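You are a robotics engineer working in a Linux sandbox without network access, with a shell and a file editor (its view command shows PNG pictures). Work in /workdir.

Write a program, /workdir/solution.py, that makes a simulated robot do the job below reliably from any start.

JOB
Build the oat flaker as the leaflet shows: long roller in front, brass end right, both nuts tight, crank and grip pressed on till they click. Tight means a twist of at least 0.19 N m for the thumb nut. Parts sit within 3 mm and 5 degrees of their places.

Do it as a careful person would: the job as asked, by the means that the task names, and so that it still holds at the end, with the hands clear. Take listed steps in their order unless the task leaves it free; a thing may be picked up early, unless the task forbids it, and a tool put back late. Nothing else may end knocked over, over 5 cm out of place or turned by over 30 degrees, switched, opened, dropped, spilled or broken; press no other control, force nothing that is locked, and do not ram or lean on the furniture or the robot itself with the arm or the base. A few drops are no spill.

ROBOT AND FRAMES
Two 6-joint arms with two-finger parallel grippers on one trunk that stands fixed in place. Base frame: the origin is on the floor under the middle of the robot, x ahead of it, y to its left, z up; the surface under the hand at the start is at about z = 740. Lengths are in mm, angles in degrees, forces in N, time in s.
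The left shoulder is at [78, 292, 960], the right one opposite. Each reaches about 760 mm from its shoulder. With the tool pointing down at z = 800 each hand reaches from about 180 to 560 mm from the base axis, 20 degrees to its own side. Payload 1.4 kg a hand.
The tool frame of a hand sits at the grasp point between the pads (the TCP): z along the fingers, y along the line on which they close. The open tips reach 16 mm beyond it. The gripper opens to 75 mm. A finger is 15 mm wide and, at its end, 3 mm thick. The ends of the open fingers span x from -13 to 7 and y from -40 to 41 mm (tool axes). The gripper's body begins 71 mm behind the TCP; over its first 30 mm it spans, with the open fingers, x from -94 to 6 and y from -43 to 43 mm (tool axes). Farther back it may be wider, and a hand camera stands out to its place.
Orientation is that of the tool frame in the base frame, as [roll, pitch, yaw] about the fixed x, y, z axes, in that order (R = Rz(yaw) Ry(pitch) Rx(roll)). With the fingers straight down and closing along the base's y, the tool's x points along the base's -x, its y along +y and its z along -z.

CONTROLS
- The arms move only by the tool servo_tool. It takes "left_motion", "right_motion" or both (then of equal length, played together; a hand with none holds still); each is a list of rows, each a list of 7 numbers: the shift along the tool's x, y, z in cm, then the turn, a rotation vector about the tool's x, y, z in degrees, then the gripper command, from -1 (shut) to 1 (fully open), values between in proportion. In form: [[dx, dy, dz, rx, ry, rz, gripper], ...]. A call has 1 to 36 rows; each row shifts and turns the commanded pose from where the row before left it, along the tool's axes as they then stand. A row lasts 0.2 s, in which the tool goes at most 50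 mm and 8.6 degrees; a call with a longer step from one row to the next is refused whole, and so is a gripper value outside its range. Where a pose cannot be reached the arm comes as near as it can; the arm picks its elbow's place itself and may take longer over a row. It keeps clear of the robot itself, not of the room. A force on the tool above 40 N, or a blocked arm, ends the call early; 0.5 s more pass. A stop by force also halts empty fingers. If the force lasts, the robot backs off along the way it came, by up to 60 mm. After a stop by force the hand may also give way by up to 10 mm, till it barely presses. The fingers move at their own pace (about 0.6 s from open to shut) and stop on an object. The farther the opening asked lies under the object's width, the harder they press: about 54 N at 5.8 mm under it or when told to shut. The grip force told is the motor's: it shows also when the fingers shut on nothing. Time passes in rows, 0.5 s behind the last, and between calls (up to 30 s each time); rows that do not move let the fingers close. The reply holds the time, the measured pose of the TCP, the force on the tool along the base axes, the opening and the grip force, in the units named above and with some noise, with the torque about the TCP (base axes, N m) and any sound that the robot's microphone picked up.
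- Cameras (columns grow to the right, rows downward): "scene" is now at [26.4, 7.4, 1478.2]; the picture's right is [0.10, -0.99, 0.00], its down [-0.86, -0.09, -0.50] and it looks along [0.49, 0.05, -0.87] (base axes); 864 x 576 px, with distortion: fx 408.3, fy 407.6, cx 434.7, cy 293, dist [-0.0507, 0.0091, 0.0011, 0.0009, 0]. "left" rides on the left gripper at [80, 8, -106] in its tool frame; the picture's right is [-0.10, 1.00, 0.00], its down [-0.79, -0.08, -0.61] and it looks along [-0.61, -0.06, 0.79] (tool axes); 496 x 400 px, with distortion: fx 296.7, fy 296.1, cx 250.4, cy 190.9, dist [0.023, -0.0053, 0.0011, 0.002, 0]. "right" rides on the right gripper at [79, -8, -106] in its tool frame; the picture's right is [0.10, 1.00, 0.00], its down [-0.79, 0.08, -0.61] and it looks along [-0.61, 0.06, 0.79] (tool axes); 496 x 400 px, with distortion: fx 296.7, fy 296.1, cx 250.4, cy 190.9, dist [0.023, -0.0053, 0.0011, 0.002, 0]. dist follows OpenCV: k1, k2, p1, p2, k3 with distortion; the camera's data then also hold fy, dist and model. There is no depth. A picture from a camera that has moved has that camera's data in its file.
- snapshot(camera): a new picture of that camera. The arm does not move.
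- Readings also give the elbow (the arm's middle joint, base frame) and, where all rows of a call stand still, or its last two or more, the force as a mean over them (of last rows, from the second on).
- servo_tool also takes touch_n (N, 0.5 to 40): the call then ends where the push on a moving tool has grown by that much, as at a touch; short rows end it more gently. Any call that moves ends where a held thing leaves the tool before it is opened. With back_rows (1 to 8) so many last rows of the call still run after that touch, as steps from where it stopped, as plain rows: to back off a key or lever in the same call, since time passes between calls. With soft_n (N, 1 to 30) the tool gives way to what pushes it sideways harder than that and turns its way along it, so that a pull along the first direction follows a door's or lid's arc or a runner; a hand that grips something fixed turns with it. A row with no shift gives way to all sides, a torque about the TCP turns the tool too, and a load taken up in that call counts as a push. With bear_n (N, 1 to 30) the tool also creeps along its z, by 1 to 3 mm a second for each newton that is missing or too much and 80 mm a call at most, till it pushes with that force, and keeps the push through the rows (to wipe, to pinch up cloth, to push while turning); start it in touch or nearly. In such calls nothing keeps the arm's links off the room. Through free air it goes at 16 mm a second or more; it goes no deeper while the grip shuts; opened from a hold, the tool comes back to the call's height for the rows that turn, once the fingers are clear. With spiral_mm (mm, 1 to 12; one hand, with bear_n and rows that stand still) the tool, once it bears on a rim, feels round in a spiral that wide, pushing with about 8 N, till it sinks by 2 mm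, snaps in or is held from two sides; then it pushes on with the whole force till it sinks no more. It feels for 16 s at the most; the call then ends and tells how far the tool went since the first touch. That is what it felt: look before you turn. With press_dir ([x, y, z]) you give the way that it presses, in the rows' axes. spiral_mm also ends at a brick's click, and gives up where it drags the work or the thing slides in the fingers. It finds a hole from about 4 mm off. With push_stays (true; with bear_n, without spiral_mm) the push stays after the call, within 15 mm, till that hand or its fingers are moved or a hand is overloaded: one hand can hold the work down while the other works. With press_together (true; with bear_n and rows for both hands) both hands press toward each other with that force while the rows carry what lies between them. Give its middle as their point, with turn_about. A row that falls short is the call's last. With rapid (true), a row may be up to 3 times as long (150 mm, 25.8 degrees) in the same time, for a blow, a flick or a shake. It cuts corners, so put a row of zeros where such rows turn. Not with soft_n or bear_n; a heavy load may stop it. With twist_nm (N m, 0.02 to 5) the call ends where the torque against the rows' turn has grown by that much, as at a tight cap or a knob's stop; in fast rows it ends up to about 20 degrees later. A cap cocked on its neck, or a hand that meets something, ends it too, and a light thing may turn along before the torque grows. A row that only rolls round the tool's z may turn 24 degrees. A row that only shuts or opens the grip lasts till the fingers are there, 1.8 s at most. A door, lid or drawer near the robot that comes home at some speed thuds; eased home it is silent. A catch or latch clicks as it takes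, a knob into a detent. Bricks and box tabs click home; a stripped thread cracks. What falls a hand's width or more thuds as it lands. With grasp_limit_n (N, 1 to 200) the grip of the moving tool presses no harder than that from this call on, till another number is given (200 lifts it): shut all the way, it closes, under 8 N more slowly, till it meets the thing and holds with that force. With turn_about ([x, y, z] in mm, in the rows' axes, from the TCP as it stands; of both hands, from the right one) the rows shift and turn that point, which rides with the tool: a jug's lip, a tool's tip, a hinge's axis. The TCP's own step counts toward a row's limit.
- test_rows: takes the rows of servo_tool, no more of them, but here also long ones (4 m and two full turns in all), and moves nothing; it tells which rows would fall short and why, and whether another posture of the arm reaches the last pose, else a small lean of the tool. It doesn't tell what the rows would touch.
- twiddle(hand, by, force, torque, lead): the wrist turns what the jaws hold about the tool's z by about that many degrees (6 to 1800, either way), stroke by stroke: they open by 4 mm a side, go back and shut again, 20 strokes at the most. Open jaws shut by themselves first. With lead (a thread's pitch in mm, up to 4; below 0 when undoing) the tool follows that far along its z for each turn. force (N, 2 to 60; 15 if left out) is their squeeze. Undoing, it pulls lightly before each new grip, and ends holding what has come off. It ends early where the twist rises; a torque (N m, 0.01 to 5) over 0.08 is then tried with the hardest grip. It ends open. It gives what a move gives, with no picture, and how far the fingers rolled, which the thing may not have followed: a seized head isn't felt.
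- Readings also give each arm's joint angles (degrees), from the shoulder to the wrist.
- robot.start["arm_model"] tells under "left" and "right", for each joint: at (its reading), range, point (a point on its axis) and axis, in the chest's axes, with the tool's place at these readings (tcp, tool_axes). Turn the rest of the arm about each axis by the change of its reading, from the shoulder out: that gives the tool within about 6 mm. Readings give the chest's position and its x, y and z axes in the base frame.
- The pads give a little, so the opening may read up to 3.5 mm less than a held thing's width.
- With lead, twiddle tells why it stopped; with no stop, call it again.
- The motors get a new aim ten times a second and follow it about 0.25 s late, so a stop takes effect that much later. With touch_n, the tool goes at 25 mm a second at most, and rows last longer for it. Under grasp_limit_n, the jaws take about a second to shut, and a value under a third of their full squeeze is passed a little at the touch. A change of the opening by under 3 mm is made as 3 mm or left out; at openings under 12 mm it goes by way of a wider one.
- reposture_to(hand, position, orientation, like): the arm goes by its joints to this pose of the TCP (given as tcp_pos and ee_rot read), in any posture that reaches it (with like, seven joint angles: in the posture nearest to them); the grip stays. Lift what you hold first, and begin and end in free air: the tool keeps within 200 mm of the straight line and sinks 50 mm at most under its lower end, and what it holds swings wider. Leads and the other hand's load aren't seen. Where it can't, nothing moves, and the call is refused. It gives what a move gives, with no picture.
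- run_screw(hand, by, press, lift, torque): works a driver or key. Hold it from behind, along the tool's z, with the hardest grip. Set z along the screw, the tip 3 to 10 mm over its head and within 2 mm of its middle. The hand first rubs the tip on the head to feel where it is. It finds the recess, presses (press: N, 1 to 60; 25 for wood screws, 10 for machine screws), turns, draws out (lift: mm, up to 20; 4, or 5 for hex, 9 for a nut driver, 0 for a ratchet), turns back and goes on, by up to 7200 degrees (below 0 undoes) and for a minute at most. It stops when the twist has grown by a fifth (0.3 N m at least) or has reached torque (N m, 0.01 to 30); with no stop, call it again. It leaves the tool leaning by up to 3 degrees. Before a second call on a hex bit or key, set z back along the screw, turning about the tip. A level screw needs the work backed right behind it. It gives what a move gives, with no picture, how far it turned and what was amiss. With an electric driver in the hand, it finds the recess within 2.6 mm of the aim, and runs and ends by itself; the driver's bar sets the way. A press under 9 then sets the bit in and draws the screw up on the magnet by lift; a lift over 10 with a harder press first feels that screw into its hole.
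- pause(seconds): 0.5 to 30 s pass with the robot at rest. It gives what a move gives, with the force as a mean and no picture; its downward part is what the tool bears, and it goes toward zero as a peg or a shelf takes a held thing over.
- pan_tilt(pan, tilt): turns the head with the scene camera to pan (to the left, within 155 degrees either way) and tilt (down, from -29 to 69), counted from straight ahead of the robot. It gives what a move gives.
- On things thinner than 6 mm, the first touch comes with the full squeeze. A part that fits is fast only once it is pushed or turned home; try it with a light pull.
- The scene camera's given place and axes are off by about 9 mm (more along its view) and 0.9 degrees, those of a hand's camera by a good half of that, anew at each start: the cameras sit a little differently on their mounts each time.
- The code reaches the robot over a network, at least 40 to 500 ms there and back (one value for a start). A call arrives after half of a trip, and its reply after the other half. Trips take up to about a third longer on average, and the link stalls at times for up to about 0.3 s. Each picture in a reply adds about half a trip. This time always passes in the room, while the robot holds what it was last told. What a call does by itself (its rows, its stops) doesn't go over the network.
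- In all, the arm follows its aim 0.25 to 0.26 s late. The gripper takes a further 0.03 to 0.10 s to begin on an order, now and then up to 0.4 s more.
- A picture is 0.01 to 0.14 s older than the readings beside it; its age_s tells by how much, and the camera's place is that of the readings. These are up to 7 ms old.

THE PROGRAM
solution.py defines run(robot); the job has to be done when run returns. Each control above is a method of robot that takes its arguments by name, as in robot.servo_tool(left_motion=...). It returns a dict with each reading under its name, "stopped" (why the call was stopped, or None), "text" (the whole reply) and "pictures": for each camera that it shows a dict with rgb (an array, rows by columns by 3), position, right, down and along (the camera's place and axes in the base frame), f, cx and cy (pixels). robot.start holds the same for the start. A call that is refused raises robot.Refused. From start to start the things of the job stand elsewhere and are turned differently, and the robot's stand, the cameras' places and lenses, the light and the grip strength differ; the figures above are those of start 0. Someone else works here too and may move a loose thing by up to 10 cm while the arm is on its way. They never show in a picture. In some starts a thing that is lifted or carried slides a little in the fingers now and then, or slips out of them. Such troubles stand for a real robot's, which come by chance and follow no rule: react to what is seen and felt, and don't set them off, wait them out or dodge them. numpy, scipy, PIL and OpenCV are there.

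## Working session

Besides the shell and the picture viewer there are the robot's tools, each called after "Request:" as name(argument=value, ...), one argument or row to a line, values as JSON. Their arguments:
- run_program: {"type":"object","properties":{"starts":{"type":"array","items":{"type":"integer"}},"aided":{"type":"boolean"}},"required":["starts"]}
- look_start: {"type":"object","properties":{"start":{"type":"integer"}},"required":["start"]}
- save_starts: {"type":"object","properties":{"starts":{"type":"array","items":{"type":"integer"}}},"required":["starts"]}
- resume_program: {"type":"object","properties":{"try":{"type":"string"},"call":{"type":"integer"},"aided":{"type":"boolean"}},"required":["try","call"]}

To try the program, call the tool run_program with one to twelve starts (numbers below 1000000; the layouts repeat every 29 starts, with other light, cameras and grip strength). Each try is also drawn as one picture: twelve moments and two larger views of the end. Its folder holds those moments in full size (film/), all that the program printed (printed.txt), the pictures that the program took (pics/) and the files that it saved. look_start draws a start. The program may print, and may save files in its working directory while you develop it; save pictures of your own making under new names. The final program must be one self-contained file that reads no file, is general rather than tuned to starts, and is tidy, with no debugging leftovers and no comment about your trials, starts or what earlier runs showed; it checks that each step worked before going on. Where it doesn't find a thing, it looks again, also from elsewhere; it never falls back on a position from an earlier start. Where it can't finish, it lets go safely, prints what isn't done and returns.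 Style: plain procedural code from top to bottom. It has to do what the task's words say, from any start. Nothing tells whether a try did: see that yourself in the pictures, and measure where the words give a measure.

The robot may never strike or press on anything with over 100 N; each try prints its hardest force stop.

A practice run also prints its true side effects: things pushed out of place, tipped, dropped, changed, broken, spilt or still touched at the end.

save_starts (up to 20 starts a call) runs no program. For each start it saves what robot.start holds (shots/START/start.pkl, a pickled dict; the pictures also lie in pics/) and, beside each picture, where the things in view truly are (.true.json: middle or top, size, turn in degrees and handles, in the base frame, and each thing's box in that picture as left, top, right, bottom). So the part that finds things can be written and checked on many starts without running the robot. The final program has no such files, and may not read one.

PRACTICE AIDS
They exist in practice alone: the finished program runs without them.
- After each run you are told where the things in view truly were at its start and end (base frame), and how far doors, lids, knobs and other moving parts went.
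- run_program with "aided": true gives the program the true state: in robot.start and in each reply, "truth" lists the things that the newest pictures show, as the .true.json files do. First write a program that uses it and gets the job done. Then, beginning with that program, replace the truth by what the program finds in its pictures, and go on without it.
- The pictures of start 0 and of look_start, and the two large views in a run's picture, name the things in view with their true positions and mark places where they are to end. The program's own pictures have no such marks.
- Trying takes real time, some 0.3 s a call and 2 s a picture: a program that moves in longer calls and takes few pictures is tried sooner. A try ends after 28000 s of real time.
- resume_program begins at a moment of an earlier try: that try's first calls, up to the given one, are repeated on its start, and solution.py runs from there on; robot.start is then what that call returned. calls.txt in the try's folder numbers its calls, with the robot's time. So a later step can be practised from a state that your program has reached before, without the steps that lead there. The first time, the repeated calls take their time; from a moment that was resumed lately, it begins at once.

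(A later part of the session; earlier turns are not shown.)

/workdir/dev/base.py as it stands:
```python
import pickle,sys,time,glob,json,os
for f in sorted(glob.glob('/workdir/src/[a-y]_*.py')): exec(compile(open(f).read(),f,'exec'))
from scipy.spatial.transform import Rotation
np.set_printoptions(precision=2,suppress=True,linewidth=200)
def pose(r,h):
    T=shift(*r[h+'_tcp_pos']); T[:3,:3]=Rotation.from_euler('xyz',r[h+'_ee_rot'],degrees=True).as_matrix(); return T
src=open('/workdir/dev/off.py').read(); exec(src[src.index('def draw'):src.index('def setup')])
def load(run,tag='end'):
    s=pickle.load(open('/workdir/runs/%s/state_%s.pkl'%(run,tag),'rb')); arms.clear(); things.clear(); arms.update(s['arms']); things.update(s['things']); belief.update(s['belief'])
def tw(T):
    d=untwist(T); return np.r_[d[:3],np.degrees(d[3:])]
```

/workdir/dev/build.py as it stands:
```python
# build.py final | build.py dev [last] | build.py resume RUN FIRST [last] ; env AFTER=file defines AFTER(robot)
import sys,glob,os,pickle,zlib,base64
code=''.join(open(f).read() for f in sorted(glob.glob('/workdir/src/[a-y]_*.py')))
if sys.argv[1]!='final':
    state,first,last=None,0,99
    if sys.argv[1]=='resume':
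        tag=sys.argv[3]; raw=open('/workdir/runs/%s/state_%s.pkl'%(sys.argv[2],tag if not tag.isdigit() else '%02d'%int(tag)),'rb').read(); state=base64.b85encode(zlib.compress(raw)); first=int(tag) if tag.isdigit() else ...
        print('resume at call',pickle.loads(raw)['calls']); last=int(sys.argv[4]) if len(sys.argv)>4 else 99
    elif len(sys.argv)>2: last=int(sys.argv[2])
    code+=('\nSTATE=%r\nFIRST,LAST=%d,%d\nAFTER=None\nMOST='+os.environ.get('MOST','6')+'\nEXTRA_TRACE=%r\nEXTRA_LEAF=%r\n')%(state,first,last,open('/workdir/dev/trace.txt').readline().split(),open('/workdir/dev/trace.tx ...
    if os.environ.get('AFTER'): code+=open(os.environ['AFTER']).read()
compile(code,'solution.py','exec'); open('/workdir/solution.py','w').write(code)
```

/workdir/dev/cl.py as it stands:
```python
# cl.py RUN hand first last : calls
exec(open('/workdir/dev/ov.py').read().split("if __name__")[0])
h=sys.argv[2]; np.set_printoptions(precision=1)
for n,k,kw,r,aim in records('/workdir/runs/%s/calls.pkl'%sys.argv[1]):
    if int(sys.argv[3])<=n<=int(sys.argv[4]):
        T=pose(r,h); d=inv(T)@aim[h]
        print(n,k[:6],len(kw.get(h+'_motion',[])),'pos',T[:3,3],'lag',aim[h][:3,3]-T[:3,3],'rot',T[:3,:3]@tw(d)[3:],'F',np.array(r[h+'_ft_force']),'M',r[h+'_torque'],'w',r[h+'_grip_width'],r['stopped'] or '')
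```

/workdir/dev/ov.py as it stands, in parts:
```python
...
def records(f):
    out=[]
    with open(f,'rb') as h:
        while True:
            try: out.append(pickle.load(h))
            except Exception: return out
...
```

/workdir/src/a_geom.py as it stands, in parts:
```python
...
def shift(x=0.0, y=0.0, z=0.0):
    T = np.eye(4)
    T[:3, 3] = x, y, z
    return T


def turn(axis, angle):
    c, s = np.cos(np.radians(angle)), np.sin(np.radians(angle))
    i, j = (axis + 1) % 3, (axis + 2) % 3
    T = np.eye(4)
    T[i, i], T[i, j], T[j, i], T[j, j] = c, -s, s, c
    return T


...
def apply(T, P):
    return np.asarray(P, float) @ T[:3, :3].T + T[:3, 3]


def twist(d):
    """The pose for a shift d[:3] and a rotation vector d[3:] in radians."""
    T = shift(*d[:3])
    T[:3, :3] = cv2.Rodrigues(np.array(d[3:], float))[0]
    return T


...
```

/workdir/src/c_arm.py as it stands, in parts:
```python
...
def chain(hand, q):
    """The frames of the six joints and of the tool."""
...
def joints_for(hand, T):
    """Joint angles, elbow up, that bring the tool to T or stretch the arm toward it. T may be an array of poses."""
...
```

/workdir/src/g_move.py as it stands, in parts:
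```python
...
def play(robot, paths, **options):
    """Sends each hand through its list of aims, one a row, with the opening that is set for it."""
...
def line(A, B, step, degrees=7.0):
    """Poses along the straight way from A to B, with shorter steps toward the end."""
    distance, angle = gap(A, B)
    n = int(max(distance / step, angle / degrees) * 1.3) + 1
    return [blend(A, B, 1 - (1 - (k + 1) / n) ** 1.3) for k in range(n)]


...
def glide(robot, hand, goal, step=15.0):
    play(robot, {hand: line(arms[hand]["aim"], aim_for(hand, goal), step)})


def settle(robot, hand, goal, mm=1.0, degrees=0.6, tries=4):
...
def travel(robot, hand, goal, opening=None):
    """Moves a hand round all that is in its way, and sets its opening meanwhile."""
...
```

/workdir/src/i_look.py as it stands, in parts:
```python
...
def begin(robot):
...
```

View /workdir/runs/015_start0/film.png

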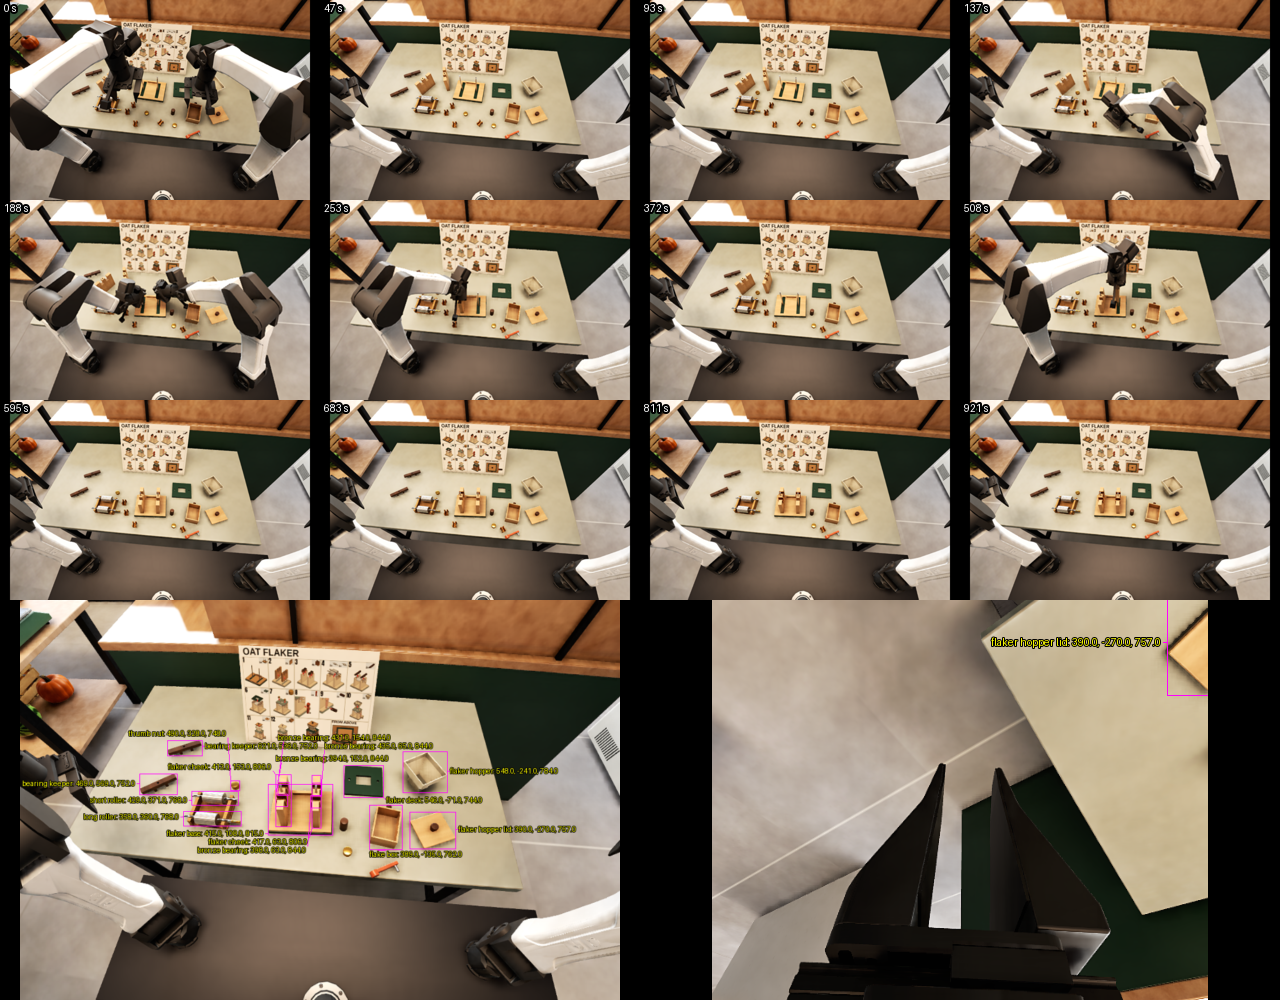

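```bash
cd /workdir; sed -n '216,623p' runs/015_start0/log.txt | grep -v "confirm\|common_grasp\|stopover\|track\|ease\|check_place\|hunt\|refresh\|recover\|set_opening\|travel\|^.\{10\} *wiggle <\|pass_gate  ->" | sed 's/ w [0-9.]* $//; s/<[a-z]* [0-9]>//; s/  */ /g' | cut -c1-150
```

```text
 239 372 ==== STEP 1 cheek
 239 372 fetch (cheek 1,cheek 2) [408. 146. 753.] [ 0. 0. 159.]
 239 372 take cheek 2 [left g591 v0 open34 cost0.3 way[-23. 0. 39.]] [ 0. 0. 25.]
 253 388 fetch -> (cheek 2,[left g591 v0 open34 cost0.4 way[-22. -1. 39.]]) 
 253 388 insert (137,6)
 255 393 inspect -> True off [ -4.2 -2.2 161.1] rot [0.4 0. 0.1] lag [ 3.1 -3.9 -1.8] F [-0.7 0.8 -2.3]
 255 393 pass_gate 137
 259 397 inspect -> True off [ 0.6 -0.6 138.5] rot [-0.2 0.1 0. ] lag [-2.1 -3.7 -2.4] F [ 0.4 0.3 -0.3]
 262 399 inspect -> True off [ 0.5 -1.5 139.7] rot [-0.1 -0.1 -0.1] lag [-1.1 -3.1 -0.8] F [ 4.4 -2.5 0.7]
 268 405 push 131 -> off [ 2. 2.9 136.5] rot [ 0.7 -0.3 -0.1] lag [-0.2 -1.9 -4.9] F [ 0. -0.3 1.4]
 272 415 wiggle -> False off [ 4.5 7.5 136.8] rot [ 1.2 -0.5 0.1] lag [-4.4 0.2 -5.1] F [-1.5 0.2 -0.2]
 277 418 inspect -> True off [ 0.9 -0.8 141.3] rot [-0.1 -0. -0.1] lag [ 0.4 -2.4 -1.2] F [-1.7 0.1 -1.5]
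 280 420 inspect -> True off [ -0.3 -1.1 137.8] rot [-0. -0. -0.] lag [ 0.8 -1.7 -0.5] F [ 1.4 -1.4 -0.8]
 283 422 inspect -> True off [ 0.5 0.8 141.4] rot [ 0.2 -0.1 -0.1] lag [ 1.1 -1.1 0.1] F [-0.4 1.3 -2.8]
 289 428 push 131 -> off [ -0. -0.6 131.8] rot [-0.1 -0.3 -0.1] lag [-0.2 -2.6 -3.2] F [ 1.3 -0.6 -0.3]
 289 428 slide_to 11
 291 432 push 113.8 -> off [ 1.1 1.9 125.1] rot [ 0.9 -0.5 -0.2] lag [ -1.1 -2.1 -13.8] F [-4.3 2.4 1.9]
 296 440 push 56.8 -> off [ 0.1 0.4 58.8] rot [ 0.1 -0.2 0. ] lag [-2.1 -1.8 -4.4] F [ 0.4 -1.1 -0.4]
 299 445 push 20.7 -> off [ 0.2 -0.3 23.7] rot [-0.5 0.2 -0.2] lag [-2.2 -1. -5.4] F [-2.6 0.3 2.5]
 301 447 slide_to -> True off [-0.6 0.6 11.9] rot [-0.1 0.1 -0. ] lag [-2.9 -2. -4.1] F [ 1.6 -0.9 -0.8]
 301 447 pass_gate 6
 304 448 inspect -> True off [-0.6 0.6 8.8] rot [0.2 0.3 0.3] lag [-3. -1.4 -3.9] F [-0.4 1.2 0.9]
 307 452 push 0 -> off [0. 1.2 6. ] rot [0.3 0.1 0.2] lag [-4.4 -1.6 -9.3] F [-2.2 0.4 5.3]
 311 462 wiggle -> False off [0.1 0.8 5.7] rot [0.2 0. 0.1] lag [-4.1 -1.6 -9. ] F [-4.2 0.1 4.5]
 316 466 inspect -> True off [-0.5 -0. 9.5] rot [0.2 0.1 0.1] lag [-3.6 -1.4 -0.8] F [ 2.9 -1.1 -1.6]
 322 472 push 0 -> off [ 0.1 -0.2 1. ] rot [-0.2 0.1 -0.1] lag [-4.2 -0.9 -4.5] F [ 0.3 -0.2 -0.1]
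 322 472 slide_to 0
 322 472 slide_to -> True off [ 0.1 -0.2 1. ] rot [-0.2 0.1 -0.1] lag [-4.2 -0.9 -4.5] F [ 0.3 -0.2 -0.1]
 323 473 push -5 -> off [-0.4 0.5 0.2] rot [ 0. 0. -0.2] lag [-4.7 -1.5 -8.7] F [-4.2 0.9 4.9]
 324 474 insert -> off [-0.2 0.3 0.5] rot [ 0. 0. -0.2] lag [-4.5 -1.3 -4.4] F [-1. -0.9 1.2] w 17.8 (3s)
 324 474 let_go cheek 2 [left g591 v0 open34 cost0.4 way[-22. -1. 39.]] base
 326 478 check_seated [-45. 0. 13.]
 327 478 ==== DONE 1 158s
 329 482 ==== STEP 2 cheek
 329 482 fetch (cheek 1) [412. 57. 753.] [ -0. -0. 159.]
 329 482 take cheek 1 [left g591 v1 open34 cost0.3 way[-19. 12. 39.]] [ 0. 0. 25.]
 343 498 fetch -> (cheek 1,[left g591 v0 open34 cost0.4 way[-22. -1. 39.]]) 
 343 498 insert (137,6)
 345 504 inspect -> True off [ -0.8 -2.5 159.2] rot [ 0.5 0.7 -0.2] lag [ 3.7 -1.3 -0.7] F [-1.4 1.4 -1.1]
 345 504 pass_gate 137
 349 507 inspect -> True off [ 0.8 -0.2 138.1] rot [-0.1 0. 0. ] lag [2.1 1.3 0.9] F [ 4.1 -3.3 -0.3]
 352 509 inspect -> True off [ -1. -1.1 139.2] rot [-0.2 0.2 -0.1] lag [ 2.2 -0.6 2.7] F [-5.7 4.8 -4.8]
 358 515 push 131 -> off [ -0.2 -0.1 132.9] rot [ 0.1 -0. 0. ] lag [ 1.5 0.2 -1.2] F [ 0.3 -0.4 -0.5]
 358 515 slide_to 11
 361 519 push 96.0 -> off [ -0.2 0.6 100.1] rot [ 0.3 -0.1 0.1] lag [ 1.1 -0.2 -3.5] F [-0.7 -0.5 -0.7]
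 364 524 push 63.2 -> off [ 0.2 0.9 67. ] rot [-0.1 0.2 -0.1] lag [-0. -0.1 -3.2] F [ 0.1 -0.1 -0.1]
 367 528 push 29.3 -> off [ 0.4 0.8 33.4] rot [-0.1 0.1 -0.1] lag [-0.4 0.4 -3.5] F [0. 0.3 0. ]
 370 532 push 8 -> off [ 1.2 0.2 10.3] rot [ 0.2 -0.2 -0. ] lag [-0.6 0.7 -1.6] F [ 2.7 -2.5 -0.4]
 370 532 slide_to -> True off [ 1.2 0.2 10.3] rot [ 0.2 -0.2 -0. ] lag [-0.6 0.7 -1.6] F [ 2.7 -2.5 -0.4]
 370 532 pass_gate 6
 374 534 inspect -> True off [-0.6 -0. 9.3] rot [ 0.2 -0.1 0.1] lag [-2.3 0. -2.3] F [-1.3 0.8 -1.5]
 380 540 push 0 -> off [-0.5 0.2 6.1] rot [-0.2 0.2 -0. ] lag [-1.4 -0.8 -7.8] F [-1.7 0.2 2.6]
 384 550 wiggle -> False off [-0.3 0.2 5.8] rot [-0.2 0.4 -0. ] lag [-1.4 -0.4 -7.5] F [-0.4 -2.6 2.6]
 388 553 inspect -> True off [0. 0. 9.5] rot [ 0.5 -0.3 -0.1] lag [-1. -0.8 0.9] F [ 2.5 -1.6 -1.4]
 394 559 push 0 -> off [0.1 0.5 6. ] rot [-0.2 0.1 -0. ] lag [-0.5 -1.7 -6.4] F [-0.9 1.4 2. ]
 398 569 wiggle -> False off [ 0.3 -0.3 6.1] rot [-0.6 0.3 0.1] lag [-0.2 -1.2 -6.5] F [-1.2 -1.2 2.3]
 403 572 inspect -> True off [-0.1 0.5 8.2] rot [ 0.9 -0.2 0. ] lag [ 0.5 -1.1 4.6] F [-0.5 -0.1 -2.3]
 409 578 push 0 -> off [-0.5 0.2 6. ] rot [-0.1 0.1 -0.2] lag [-0.5 -2.3 -6.3] F [-3.4 1. 1.9]
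 411 583 wiggle -> True off [-0. -0.3 0.7] rot [-0.4 -0.1 0.2] lag [-0.3 -2.1 -1. ] F [ 0.5 -2.2 2.1]
 411 583 slide_to 0
 411 583 slide_to -> True off [-0. -0.3 0.7] rot [-0.4 -0.1 0.2] lag [-0.3 -2.1 -1. ] F [ 0.5 -2.2 2.1]
 412 584 push -5 -> off [ 0.4 -0.1 0.5] rot [-0.2 -0.2 0.1] lag [-0.3 -1.7 -5.8] F [ 0.2 -0.2 1.7]
 413 585 insert -> off [ 0.5 -0.3 0.9] rot [-0.2 -0.2 0.1] lag [-0.1 -1.6 -1.2] F [ 0.5 -1. -0.3] w 17.8 (3s)
 413 585 let_go cheek 1 [left g591 v0 open34 cost0.4 way[-22. -1. 39.]] base
 415 590 check_seated [45. 0. 13.]
 416 590 ==== DONE 2 181s
 418 595 ==== STEP 3 bearing
 418 595 fetch (bearing 1,bearing 2,bearing 3,bearing 4) [426. 148. 829.] [ 0. 0. 52.]
 418 595 take bearing 1 [left g475 v1 open41 cost0.4 way[ 0. 12. 43.]] [ 0. 0. 25.]
 427 608 fetch -> (bearing 1,[left g475 v1 open41 cost0.3 way[-12. -0. 43.]]) 
 427 608 insert (30)
 429 614 inspect -> True off [ 1.1 1.5 56. ] rot [ 2.4 -0.4 0. ] lag [ 0.2 0.2 -3.8] F [-1.2 0.4 0. ]
 429 614 pass_gate 30
 433 617 inspect -> True off [ 0.1 -1.2 30.8] rot [0.4 0. 0.1] lag [-0.1 1.5 -2.8] F [ 3. -1.9 0.7]
 436 619 inspect -> True off [ 0.4 1.9 33.9] rot [ 0.4 -0.1 -0.5] lag [-0.1 2.5 -3.3] F [-8.7 3.9 -2.8]
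 439 621 inspect -> True off [-0.6 -0.2 33.4] rot [ 0.1 -0.1 0.1] lag [-1.9 0.8 -4.2] F [ 0.9 0.5 -0.4]
 445 627 push 24 -> off [ 0.4 0.4 27.1] rot [0.2 0. 0.1] lag [-0.1 1.3 -6.4] F [-0.2 0.3 -0.1]
 445 627 slide_to 0
 448 631 push 7.9 -> off [ 0.6 0.3 19.4] rot [ 0.1 -0.1 -0.1] lag [ -0.4 1.3 -14.8] F [-0.4 0.2 3.8]
 451 636 push 8.0 -> off [-0.1 0.4 19.4] rot [ 0.2 -0.1 -0.1] lag [ -0.6 1. -14.6] F [-2.1 0.1 5. ]
 454 644 wiggle -> True off [ 0.6 0. 15.3] rot [-0.1 0. -0.2] lag [ -0.3 1.7 -10.6] F [1.9 0.1 3. ]
 457 647 push 1.8 -> off [ 0.8 -0. 12.8] rot [ 0.2 -0.1 -0.1] lag [ -0.3 2.2 -14.3] F [ 1.2 -1.3 4.1]
 460 651 push 1.7 -> off [ 0.1 0.5 13. ] rot [ 0.1 -0.1 0.1] lag [ -0.7 2.4 -14.6] F [-1.3 -1. 4.4]
 462 656 wiggle -> True off [-0.2 0.5 9.5] rot [-0.4 -0.1 0.2] lag [ -0.8 2.2 -11.2] F [ 0.8 -1.3 4.2]
 465 660 push -3 -> off [ 0.4 -0.3 4.7] rot [ 0. -0.2 0. ] lag [ -0.5 2.5 -11. ] F [ 0. -0.5 2.7]
 468 663 push -3 -> off [0.3 0.1 3.8] rot [ 0.1 -0.2 0.1] lag [ -0.5 2.8 -10.1] F [-0.5 0. 2. ]
 472 673 wiggle -> False off [ 0.1 -0.5 1.7] rot [-0.2 0.4 0. ] lag [ 0. 2.8 -8.1] F [ 2.4 -0.8 2.1]
 472 673 slide_to -> False off [ 0.1 -0.5 1.7] rot [-0.2 0.4 0. ] lag [ 0. 2.8 -8.1] F [ 2.4 -0.8 2.1]
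 473 674 push -5 -> off [ 0.5 -0.6 1.1] rot [-0.1 0.3 0. ] lag [ 0.1 3.2 -9.5] F [-2.6 0.5 4.1]
 474 675 insert -> off [-0.2 -0. 1.9] rot [0. 0.3 0. ] lag [-0.4 2.6 -4.5] F [ 2.9 -1.1 1.4]
 474 675 let_go bearing 1 [left g475 v1 open41 cost0.3 way[-12. -0. 43.]] cheek 2
 476 678 check_seated [ 0. 19. 75.]
 477 678 ==== DONE 3 137s
 479 683 ==== STEP 4 bearing
 479 683 fetch (bearing 2,bearing 3,bearing 4) [430. 57. 829.] [ 0. -0. 52.]
 479 683 take bearing 2 [left g237 v0 open41 cost0.4 way[-1. 12. 43.]] [ 0. 0. 25.]
 492 700 fetch -> (bearing 2,[left g237 v1 open41 cost0.5 way[-12. -0. 43.]]) 
 492 700 insert (30)
 494 705 inspect -> True off [ 2. 0. 58.2] rot [ 1.9 -0.3 -0.5] lag [ 0.4 1.4 -6. ] F [-1. 0.8 0.5]
 494 705 pass_gate 30
 496 707 inspect -> True off [ 1.5 -0.5 33.3] rot [ 0.2 0. -0.3] lag [-0.1 1.8 -5.1] F [-6.9 3.4 -2. ]
 499 709 inspect -> True off [-0.6 -1.2 32.6] rot [ 0.3 0.2 -0. ] lag [ 0.4 2.4 -4.3] F [-2.4 0.7 -0.7]
 504 714 push 24 -> off [ 0.5 0.7 26.9] rot [ 0.2 -0.2 -0.1] lag [-0.5 2.4 -5.3] F [0.6 0.1 0.8]
 504 714 slide_to 0
 507 718 push 1.7 -> off [ 0.8 0.3 12.8] rot [ 0.4 -0.3 -0.1] lag [ -0.4 3.1 -13.6] F [1.8 0. 4.4]
 510 722 push 1.7 -> off [ 1.2 -0. 12.6] rot [ 0.4 -0.3 -0.1] lag [ -0.5 3.8 -13.4] F [ 0.3 -0.6 3. ]
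 513 729 wiggle -> True off [0.1 0.2 7.6] rot [-0. 0.1 -0.1] lag [-0.8 2.9 -8.4] F [ 3.1 -0.9 1.7]
 516 732 push -3 -> off [0.6 0.2 5.7] rot [ 0.1 0. -0.1] lag [ -1.1 3.1 -11.2] F [ 1.9 -0.7 3.6]
 519 736 push -3 -> off [0.1 0.4 5.5] rot [ 0.2 -0.1 0.1] lag [ -0.8 4.4 -11. ] F [ 1.5 -1.6 2.9]
 521 741 wiggle -> True off [-0.6 0.3 1.4] rot [-0.1 -0.1 -0. ] lag [-0.8 3.7 -6.9] F [ 3.9 -3.2 2.3]
 523 742 slide_to -> True off [-0.4 0.1 1.1] rot [-0.1 0. 0.1] lag [-0.9 3.4 -4.4] F [ 1. -1.6 1.1]
 524 744 push -5 -> off [-0.3 -0.2 0.7] rot [-0.1 -0.1 0.1] lag [-0.7 3.5 -8.2] F [ 2. -1.7 3.2]
 525 745 insert -> off [-0.5 -0.1 1. ] rot [-0.1 -0.1 0.1] lag [-0.7 3.3 -3.3] F [-0.3 -0.6 -0.4]
 525 745 let_go bearing 2 [left g237 v1 open41 cost0.5 way[-12. -0. 43.]] cheek 1
 527 748 check_seated [ 0. 19. 75.]
 528 748 ==== DONE 4 102s
 530 754 ==== STEP 5 bearing
 530 754 fetch (bearing 3,bearing 4) [389. 146. 829.] [ 0. 0. 52.]
 530 754 take bearing 3 [left g356 v1 open41 cost0.3 way[-2. 12. 43.]] [ 0. 0. 25.]
 541 767 fetch -> (bearing 3,[left g356 v0 open41 cost0.3 way[-12. -0. 43.]]) 
 541 767 insert (30)
 543 772 inspect -> True off [ 0.5 -1.5 55.3] rot [ 1. -0.2 -0.5] lag [ 2. 0.4 -3. ] F [-1.3 1.4 -0.3]
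 543 772 pass_gate 30
 547 776 inspect -> True off [ 1.1 -0.5 32.3] rot [ 0.2 0. -0. ] lag [-1.1 2.9 -3. ] F [ 4.4 -2.8 0.5]
 553 782 push 24 -> off [ 0.1 0.6 26.6] rot [ 0.3 -0.2 0.1] lag [ 0.3 1.7 -2.2] F [ 1.1 -1.3 -0.4]
 553 782 slide_to 0
 556 785 push -1.0 -> off [0.7 0.7 9.9] rot [ 0.6 -0.5 0.1] lag [ -0.2 2. -10.6] F [ 0.8 -0.3 3.9]
 559 788 push -0.6 -> off [ 0.7 0.7 10.5] rot [ 0.4 -0.3 0.1] lag [ -0.5 2.8 -10.8] F [-3. 0.4 3.8]
 562 796 wiggle -> True off [0.4 0.6 5.4] rot [-0.2 0.1 0.1] lag [-0.6 2.7 -5.8] F [ 0.6 -0.5 1.9]
 565 799 push -3 -> off [0.3 0.6 4.9] rot [-0.2 0.1 0.1] lag [-1.3 2.7 -7.6] F [ 0.3 -1.2 2.9]
 566 802 wiggle -> True off [0.2 0.4 0.6] rot [-0.1 0.1 -0. ] lag [-1.1 2.7 -3.2] F [ 0. -0.8 -0.1]
 566 802 slide_to -> True off [0.2 0.4 0.6] rot [-0.1 0.1 -0. ] lag [-1.1 2.7 -3.2] F [ 0. -0.8 -0.1]
 567 803 push -5 -> off [0.3 0.4 0.5] rot [-0.1 0.1 -0. ] lag [-1.1 2.8 -5.2] F [ 0.8 -0.3 1.6]
 568 804 insert -> off [0.5 0.3 0.7] rot [-0.1 0.1 -0.1] lag [-1. 3. -0.4] F [ 0.3 0. -0.7]
 568 804 let_go bearing 3 [left g356 v0 open41 cost0.3 way[-12. -0. 43.]] cheek 2
 570 807 check_seated [ 0. -19. 75.]
 571 807 ==== DONE 5 89s
 573 811 ==== STEP 6 bearing
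 573 811 fetch (bearing 4) [393. 56. 829.] [ 0. -0. 52.]
 573 811 take bearing 4 [left g475 v0 open41 cost0.2 way[-6. 10. 44.]] [ 0. 0. 25.]
 587 830 fetch -> (bearing 4,[left g475 v1 open41 cost0.4 way[-12. -1. 44.]]) 
 587 830 insert (30)
 589 834 inspect -> True off [ 3.5 -3. 56. ] rot [ 1.1 -0.1 -0.8] lag [ 2.2 2.4 -3.6] F [-0.8 -0.7 0.4]
 589 834 pass_gate 30
 593 838 inspect -> True off [-0.2 0.3 31.6] rot [-0. -0. 0.1] lag [-0.4 1.6 -3. ] F [-1. 0. 0.]
 599 844 push 24 -> off [ 0.7 1.2 28.8] rot [ 0. -0.1 -0. ] lag [-0.3 2.1 -5.7] F [0.3 0.2 0.6]
 600 846 wiggle -> True off [ 0.2 0.7 22.2] rot [-0.2 0.1 -0.1] lag [0.2 1.7 0.8] F [ 3.3 -1.5 -0.6]
 600 846 slide_to 0
 602 849 push 9.0 -> off [ 0.7 1.4 20.2] rot [ 0.6 -0.5 -0.3] lag [ -1.1 2. -12.2] F [ 0.5 -1.5 4.2]
 605 854 push 8.7 -> off [ 0.9 1.2 20.1] rot [ 0.5 -0.4 -0.1] lag [ -1.9 2.3 -12.4] F [-2.6 1.7 3.1]
 609 865 wiggle -> True off [ 0.8 0.9 17.2] rot [-0.1 -0.1 0.1] lag [-1.8 2.4 -9.6] F [ 2.9 -1.7 3. ]
 612 869 push 3.9 -> off [ 0.3 1.4 14.8] rot [ 0.4 -0.5 0.1] lag [ -2.6 3.2 -11.9] F [0.4 0.6 3.1]
 615 873 push 4.5 -> off [ 0.7 0.3 15.8] rot [ 0.3 -0.3 0.1] lag [ -1.9 3.4 -12.3] F [-2.4 1.2 0.4]
 618 881 wiggle -> True off [ 0.8 1.2 11.9] rot [0.2 0.1 0.1] lag [-2.8 3.6 -8.5] F [ 1.3 -2.9 2.5]
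 621 884 push -0.5 -> off [ 0.6 0.9 10.6] rot [0.5 0. 0.1] lag [ -3.6 3.7 -12.1] F [ 0.5 -0.5 3.6]
 624 892 wiggle -> True off [0.9 0.5 5.2] rot [0. 0.2 0.1] lag [-3.4 4.2 -6.8] F [ 0.9 -1.4 1.9]
 627 895 push -3 -> off [0.3 0.5 4.4] rot [ 0.3 -0.1 0.1] lag [-3.9 4.1 -8.3] F [ 1.6 -1.6 2.6]
 628 898 wiggle -> True off [0.4 0.6 1.6] rot [ 0.4 -0.2 0.1] lag [-3.9 4.2 -5.5] F [ 2.1 -2. 1.6]
 631 900 push -3 -> off [ 1.2 -0.3 1.4] rot [ 0.3 -0.2 -0.1] lag [-3.6 4.9 -5.3] F [ 1.5 -0.3 2.6]
 635 911 wiggle -> False off [0.6 0.1 0.8] rot [-0.3 0.1 0. ] lag [-4.1 4.5 -4.9] F [ 2.2 -1.5 2.1]
 635 911 slide_to -> False off [0.6 0.1 0.8] rot [-0.3 0.1 0. ] lag [-4.1 4.5 -4.9] F [ 2.2 -1.5 2.1]
 636 911 push -5 -> off [-0.2 0.4 0.2] rot [-0.2 0. 0.1] lag [-4.4 3.6 -6.1] F [ 2.9 -0.6 4. ]
 637 912 insert -> off [0.2 0.1 0.7] rot [-0.2 0. 0. ] lag [-4.1 4. -2. ] F [ 1.2 -0.8 -0.1]
 637 912 let_go bearing 4 [left g475 v1 open41 cost0.4 way[-12. -1. 44.]] cheek 1
 639 916 check_seated [ 0. -19. 75.]
 640 916 ==== DONE 6 198s
```

```bash
cd /workdir; export OMP_NUM_THREADS=1 OPENBLAS_NUM_THREADS=1; cat > /tmp/k.py <<'E'
exec(open('/workdir/dev/ov.py').read().split("if __name__")[0])
np.set_printoptions(precision=3)
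def jac(h,T):
    fr=chain(h,joints_for(h,T)); J=[]
    for F,a in zip(fr,JOINT_AXES):
        w=F[:3,a]; J.append(np.r_[np.cross(w,T[:3,3]-F[:3,3])/1000,w])
    return np.array(J).T
for run in sys.argv[1:]:
  for h in HANDS:
    D=[];TAU=[];Q=[];N=[]
    for n,k,kw,r,aim in records('/workdir/runs/%s/calls.pkl'%run):
        if h+'_motion' in kw and not r['stopped']:
            T=pose(r,h); q=joints_for(h,T); D.append(joints_for(h,aim[h])-q); Q.append(q); N.append(n)
            TAU.append(jac(h,T).T@np.r_[r[h+'_ft_force'],r[h+'_torque']])
    D,TAU,Q=map(np.array,(D,TAU,Q))
    if len(D)<30: continue
    print(run,h,len(D))
    for j in range(6):
        A=np.c_[D[:,j],np.ones(len(D))]; c=np.linalg.lstsq(A,TAU[:,j],rcond=None)[0]
        print(j,'k Nm/deg %.3f off %.3f'%tuple(c),'res %.3f'%np.std(TAU[:,j]-A@c),'sd tau %.3f'%TAU[:,j].std(),'dq pct',np.percentile(D[:,j],[2,16,50,84,98]))
    pickle.dump((D,TAU,Q,N),open('/tmp/k_%s.pkl'%h,'wb'))
E
python3 /tmp/k.py 015_start0; python3 dev/cl.py 015_start0 left 429 452 | cut -c1-170
```

```text
015_start0 left 503
0 k Nm/deg -0.084 off -0.039 res 0.271 sd tau 0.272 dq pct [-0.429 -0.2    0.178  0.457  0.63 ]
1 k Nm/deg -1.093 off 0.590 res 0.729 sd tau 0.975 dq pct [-0.508  0.144  0.684  1.2    2.031]
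2 k Nm/deg -1.087 off -0.120 res 0.895 sd tau 1.075 dq pct [-1.164 -0.588 -0.067  0.467  1.027]
3 k Nm/deg 0.085 off 0.035 res 0.573 sd tau 0.577 dq pct [-1.983 -0.734  0.092  0.768  1.293]
4 k Nm/deg -0.036 off 0.023 res 0.116 sd tau 0.118 dq pct [-0.614  0.04   0.474  0.98   1.777]
5 k Nm/deg -0.050 off -0.013 res 0.073 sd tau 0.075 dq pct [-0.727 -0.501 -0.129  0.153  0.629]
015_start0 right 30
0 k Nm/deg -0.850 off 0.052 res 0.510 sd tau 0.547 dq pct [-0.416 -0.094  0.145  0.319  0.47 ]
1 k Nm/deg -0.205 off 0.078 res 0.666 sd tau 0.680 dq pct [-0.886 -0.343  0.237  0.836  1.596]
2 k Nm/deg -1.059 off 0.460 res 1.044 sd tau 1.192 dq pct [-0.745 -0.242  0.423  0.638  1.53 ]
3 k Nm/deg -0.246 off 0.131 res 0.672 sd tau 0.717 dq pct [-1.596 -0.65  -0.238  0.262  2.864]
4 k Nm/deg -0.233 off -0.011 res 0.219 sd tau 0.234 dq pct [-0.72  -0.228  0.144  0.447  0.641]
5 k Nm/deg -0.091 off 0.028 res 0.086 sd tau 0.096 dq pct [-0.799 -0.605 -0.118  0.471  0.538]
430 servo_ 4 pos [428.5 156.  882. ] lag [-1.1  0.7 -6.2] rot [-0.2  1.4  0.2] F [ 0.9 -0.6  2.3] M [0.07, 0.07, -0.01] w 24.7 
431 servo_ 1 pos [426.8 155.1 877.5] lag [-0.5  2.  -5. ] rot [-0.1  1.1  0.4] F [-0.2 -1.8 -0.1] M [0.0, 0.04, 0.04] w 24.7 
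432 servo_ 1 pos [426.7 156.6 876.4] lag [ 0.2  1.9 -2.7] rot [-0.1  0.8  0.3] F [ 3.  -1.9  0.7] M [-0.02, 0.06, -0.03] w 24.7 
434 servo_ 1 pos [427.2 157.1 878.8] lag [ 1.   1.5 -2.8] rot [-0.3  1.   0.1] F [-2.3  0.2 -0.3] M [-0.03, -0.01, 0.01] w 24.7 
435 servo_ 1 pos [429.  156.1 879.6] lag [ 0.3  2.5 -3.6] rot [-0.1  1.2  0.6] F [-8.7  3.9 -2.8] M [-0.04, -0.05, -0.01] w 24.7 
437 servo_ 1 pos [429.  157.3 879.3] lag [-1.6  1.5 -4.1] rot [-0.   1.3  0.7] F [ 0.  -0.1  0. ] M [0.02, -0.03, -0.05] w 24.7 
438 servo_ 1 pos [427.7 157.1 878.5] lag [-1.7  0.8 -4.2] rot [0.  1.3 0.6] F [ 0.9  0.5 -0.4] M [-0.02, -0.02, -0.04] w 24.7 
440 servo_ 1 pos [427.7 156.7 878.4] lag [-1.4  0.6 -5.4] rot [0.1 1.3 0.4] F [-0.4 -0.4  0.1] M [0.0, 0.02, -0.02] w 24.7 
441 servo_ 1 pos [427.5 156.7 877. ] lag [-0.7  0.4 -5.3] rot [0.2 1.3 0.3] F [ 1.5 -0.6  1. ] M [0.02, 0.07, 0.02] w 24.7 
442 servo_ 1 pos [426.8 155.9 875.9] lag [ 0.7  1.1 -4.1] rot [0.1 1.1 0.3] F [-5.9  3.6 -1.2] M [-0.04, 0.0, 0.02] w 24.7 
443 servo_ 1 pos [428.7 156.7 876.5] lag [ 0.3  0.9 -3.5] rot [0.1 0.8 0.2] F [-3.2  0.5 -1.2] M [-0.03, -0.01, 0.05] w 24.7 
444 servo_ 1 pos [428.8 156.1 877. ] lag [-0.3  1.3 -3.3] rot [-0.   0.8  0.1] F [ 2.  -0.7 -0.3] M [0.03, 0.05, 0.01] w 24.7 
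445 servo_ 5 pos [428.6 156.1 872.2] lag [-0.1  1.3 -6.4] rot [0.1 1.  0.1] F [-0.2  0.3 -0.1] M [0.04, 0.06, 0.0] w 24.7 
446 servo_ 1 pos [428.6 156.5 872.1] lag [-0.1  0.9 -3.7] rot [0.1 1.  0. ] F [-0.5  0.7 -0.3] M [-0.02, 0.01, -0.02] w 24.7 
447 servo_ 8 pos [428.8 156.2 864. ] lag [ -0.7   1.  -22.7] rot [0.1 1.1 0.2] F [0.4 0.  8.8] M [0.05, -0.21, 0.04] w 24.7 
448 servo_ 5 pos [428.5 155.9 864.5] lag [ -0.4   1.3 -14.8] rot [0.1 1.1 0.2] F [-0.4  0.2  3.8] M [0.04, -0.23, 0.02] w 24.7 
449 servo_ 4 pos [428.4 156.  865.3] lag [-0.3  1.2 -4.6] rot [0.  1.  0.1] F [-2.8  0.7 -1.6] M [-0.05, -0.02, 0.01] w 24.7 
450 servo_ 6 pos [428.6 156.1 864.1] lag [ -0.7   1.4 -23.7] rot [0.1 1.2 0.3] F [ 1.1 -1.  10.2] M [0.05, -0.3, 0.06] w 24.7 
451 servo_ 5 pos [428.6 156.5 864.4] lag [ -0.6   1.  -14.6] rot [0.1 1.3 0.3] F [-2.1  0.1  5. ] M [-0.01, -0.18, 0.03] w 24.7 
452 servo_ 10 pos [428.2 156.4 864. ] lag [ -0.2   1.1 -14.2] rot [0.1 1.4 0.4] F [ 1.3 -0.8  4.4] M [0.06, -0.07, 0.03] w 24.7 
```

```bash
cd /workdir; export OMP_NUM_THREADS=1 OPENBLAS_NUM_THREADS=1; cat > /tmp/k2.py <<'E'
import pickle,numpy as np,cv2
np.set_printoptions(precision=2,suppress=True)
D,TAU,Q,N=pickle.load(open('/tmp/k_left.pkl','rb'))
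im=np.full((600,1200,3),255,np.uint8)
ok=np.abs(np.diff(Q,axis=0)).max(1)<6
dD,dT=np.diff(D,axis=0)[ok],np.diff(TAU,axis=0)[ok]
for j in range(6):
    ox,oy=200+400*(j%3),150+300*(j//3)
    cv2.line(im,(ox-190,oy),(ox+190,oy),(0,0,0)); cv2.line(im,(ox,oy-140),(ox,oy+140),(0,0,0))
    sx,sy=180/np.abs(D[:,j]).max(),140/np.abs(TAU[:,j]).max()
    for a,b in zip(D[:,j],TAU[:,j]): cv2.circle(im,(int(ox+a*sx),int(oy-b*sy)),1,(255,0,0),-1)
    cv2.putText(im,'j%d dq%.1f tau%.2f'%(j,np.abs(D[:,j]).max(),np.abs(TAU[:,j]).max()),(ox-190,oy-130),0,.5,(0,0,255))
    print(j,(dD[:,j]@dT[:,j])/(dD[:,j]@dD[:,j]),np.corrcoef(dD[:,j],dT[:,j])[0,1])
cv2.imwrite('/tmp/m.png',im)
E
python3 /tmp/k2.py
```

```text
0 0.18526899067920108 0.0511556129389393
1 -1.85005206850125 -0.714422616903209
2 -1.5237059704165277 -0.5864776171164406
3 0.2213622895019962 0.23053831741006794
4 -0.0471166264057167 -0.04644218443417114
5 -0.014211237846968922 -0.020216696963258854
```

View /tmp/m.png

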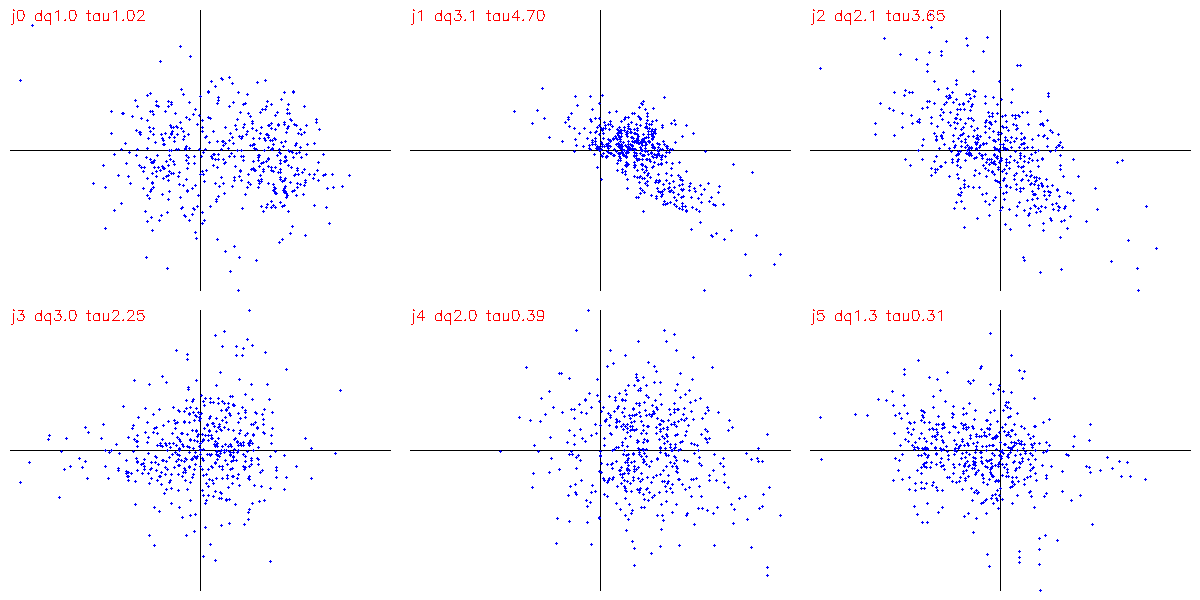

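```bash
cd /workdir; export OMP_NUM_THREADS=1 OPENBLAS_NUM_THREADS=1; cat > dev/after_k.py <<'E'
def AFTER(robot):
    begin(robot); h="right"; arm=arms[h]; rng=np.random.default_rng(1); out=[]
    def at(q): return chain(h,q)[-1]
    def fade(aim,amps):
        q=joints_for(h,aim); sg=np.array([1,1,-1,1,1,1.])
        return [at(q+a*sg) for a in amps]+[aim]
    PAT=dict(none=[],fast=[1,-.85,.7,-.55,.4,-.25,.1],slow=[.8,.8,-.6,-.6,.45,.45,-.3,-.3,.15,.15],fast2=[2,-1.7,1.4,-1.1,.8,-.5,.2],tri=[.8,0,-.7,0,.6,0,-.5,0,.4,0,-.3,0,.2],one=[.8,.8,0,-.3])
    T=shift(470,-420,900)@turn(2,-15)@turn(1,-25)@DOWN
    travel(robot,h,T,0); c=arm["aim"]
    for name,amps in PAT.items():
        for k in range(8):
            aim=shift(*rng.normal(size=3)*2)@c@twist(np.r_[0,0,0,rng.normal(size=3)*.008])
            r=play(robot,{h:fade(aim,amps)}); out.append(("B",name,aim,arm["reading"],r[h+"_ft_force"],r[h+"_torque"]))
    for tilt,swing,roll in ((0,0,0),(40,0,0),(35,45,0),(30,-10,70)):
        T=shift(480,-420,790)@turn(2,-15+swing)@turn(1,-tilt)@DOWN@turn(2,roll)
        travel(robot,h,T,0); settle(robot,h,T,2,2,2)
        T=shift(z=TABLE+4-apply(T,(0,0,16))[2])@T; glide(robot,h,T); settle(robot,h,T,1,1,2); c=arm["aim"]
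        r=play(robot,{h:fade(c,PAT["slow"])}); out.append(("A0",(tilt,swing,roll),c,arm["reading"],r[h+"_ft_force"],r[h+"_torque"]))
        for d,w in (((0,0,-15),0),((0,0,-30),0),((8,0,-30),0),((-8,0,-30),0),((0,8,-30),0),((0,-8,-30),0),((0,0,-45),0),((0,0,-20),0)):
            aim=shift(*d)@c
            r=play(robot,{h:line(arm["aim"],aim,8)+fade(aim,PAT["slow"])+[aim]}); out.append(("A",(tilt,swing,roll),aim,arm["reading"],r[h+"_ft_force"],r[h+"_torque"]))
        play(robot,{h:line(arm["aim"],shift(z=40)@c,10)})
    pickle.dump(out,open("k.pkl","wb"))
E
AFTER=dev/after_k.py python3 dev/build.py resume 011_start0 0 6
```

```text
resume at call 15
```

Request:
resume_program(
  try="011_start0",
  call=15,
)

```text
start 0: the program ran to its end; ended at 210 s after 74 calls; force stops 1, the hardest at 40 N; side effects: none; picture: runs/016_start0/film.png
truly, at the start (base frame, mm): flaker base middle [518.0, 130.0, 815.0], turned -93.0 degrees; flaker cheek middle [567.0, 280.0, 792.0], turned -74.0 degrees; bearing keeper middle [621.0, 536.0, 752.0], turned 29.0 degrees; bronze bearing middle [355.0, 242.0, 755.0], turned 10.0 degrees; bronze bearing middle [289.0, 181.0, 755.0], turned 7.0 degrees; flaker cheek middle [520.0, 399.0, 792.0], turned -123.0 degrees; bearing keeper middle [469.0, 569.0, 752.0], turned 37.0 degrees; bronze bearing middle [308.0, 46.0, 755.0], turned 145.0 degrees; bronze bearing middle [402.0, 216.0, 755.0], turned 19.0 degrees; long roller middle [358.0, 360.0, 768.0], turned 179.0 degrees; short roller middle [429.0, 371.0, 768.0], turned 179.0 degrees; flaker deck middle [546.0, -71.0, 744.0], turned -90.0 degrees; flaker hopper middle [548.0, -241.0, 784.0], turned -149.0 degrees; flaker hopper lid middle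 [390.0, -270.0, 757.0], turned 113.0 degrees; flake box middle [389.0, -135.0, 762.0], turned 80.0 degrees; thumb nut middle [361.0, 131.0, 748.0], turned -62.0 degrees
truly, at the end (base frame, mm): flaker base middle [518.0, 130.0, 815.0], turned -93.0 degrees; flaker cheek middle [567.0, 280.0, 792.0], turned -74.0 degrees; bearing keeper middle [621.0, 536.0, 752.0], turned 29.0 degrees; bronze bearing middle [355.0, 242.0, 755.0], turned 10.0 degrees; bronze bearing middle [289.0, 181.0, 755.0], turned 7.0 degrees; flaker cheek middle [520.0, 399.0, 792.0], turned -123.0 degrees; bearing keeper middle [469.0, 569.0, 752.0], turned 37.0 degrees; bronze bearing middle [308.0, 46.0, 755.0], turned 145.0 degrees; bronze bearing middle [402.0, 216.0, 755.0], turned 19.0 degrees; long roller middle [358.0, 360.0, 768.0], turned 179.0 degrees; short roller middle [429.0, 371.0, 768.0], turned 179.0 degrees; flaker deck middle [546.0, -71.0, 744.0], turned -90.0 degrees; flaker hopper middle [548.0, -241.0, 784.0], turned -149.0 degrees; flaker hopper lid middle [390.0, -270.0, 757.0], turned 113.0 degrees; flake box middle [389.0, -135.0, 762.0], turned 80.0 degrees; thumb nut middle [361.0, 131.0, 748.0], turned -62.0 degrees
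ne 2175, in AFTER
    r=play(robot,{h:line(arm["aim"],aim,8)+fade(aim,PAT["slow"])+[aim]}); out.append(("A",(tilt,swing,roll),aim,arm["reading"],r[h+"_ft_force"],r[h+"_torque"]))
  File "solution.py", line 1108, in play
    raise Mishap(reply["stopped"] or ("a part slipped out" if lost else "a pose was out of reach"))
<run_path>.Mishap: stopped in row 4 (right hand): the force on the tool passed its limit at 40 N (the readings are from after the stop); the commanded pose is now the measured one

last step done None calls 89 real 122 cpu 2 sim 210
```

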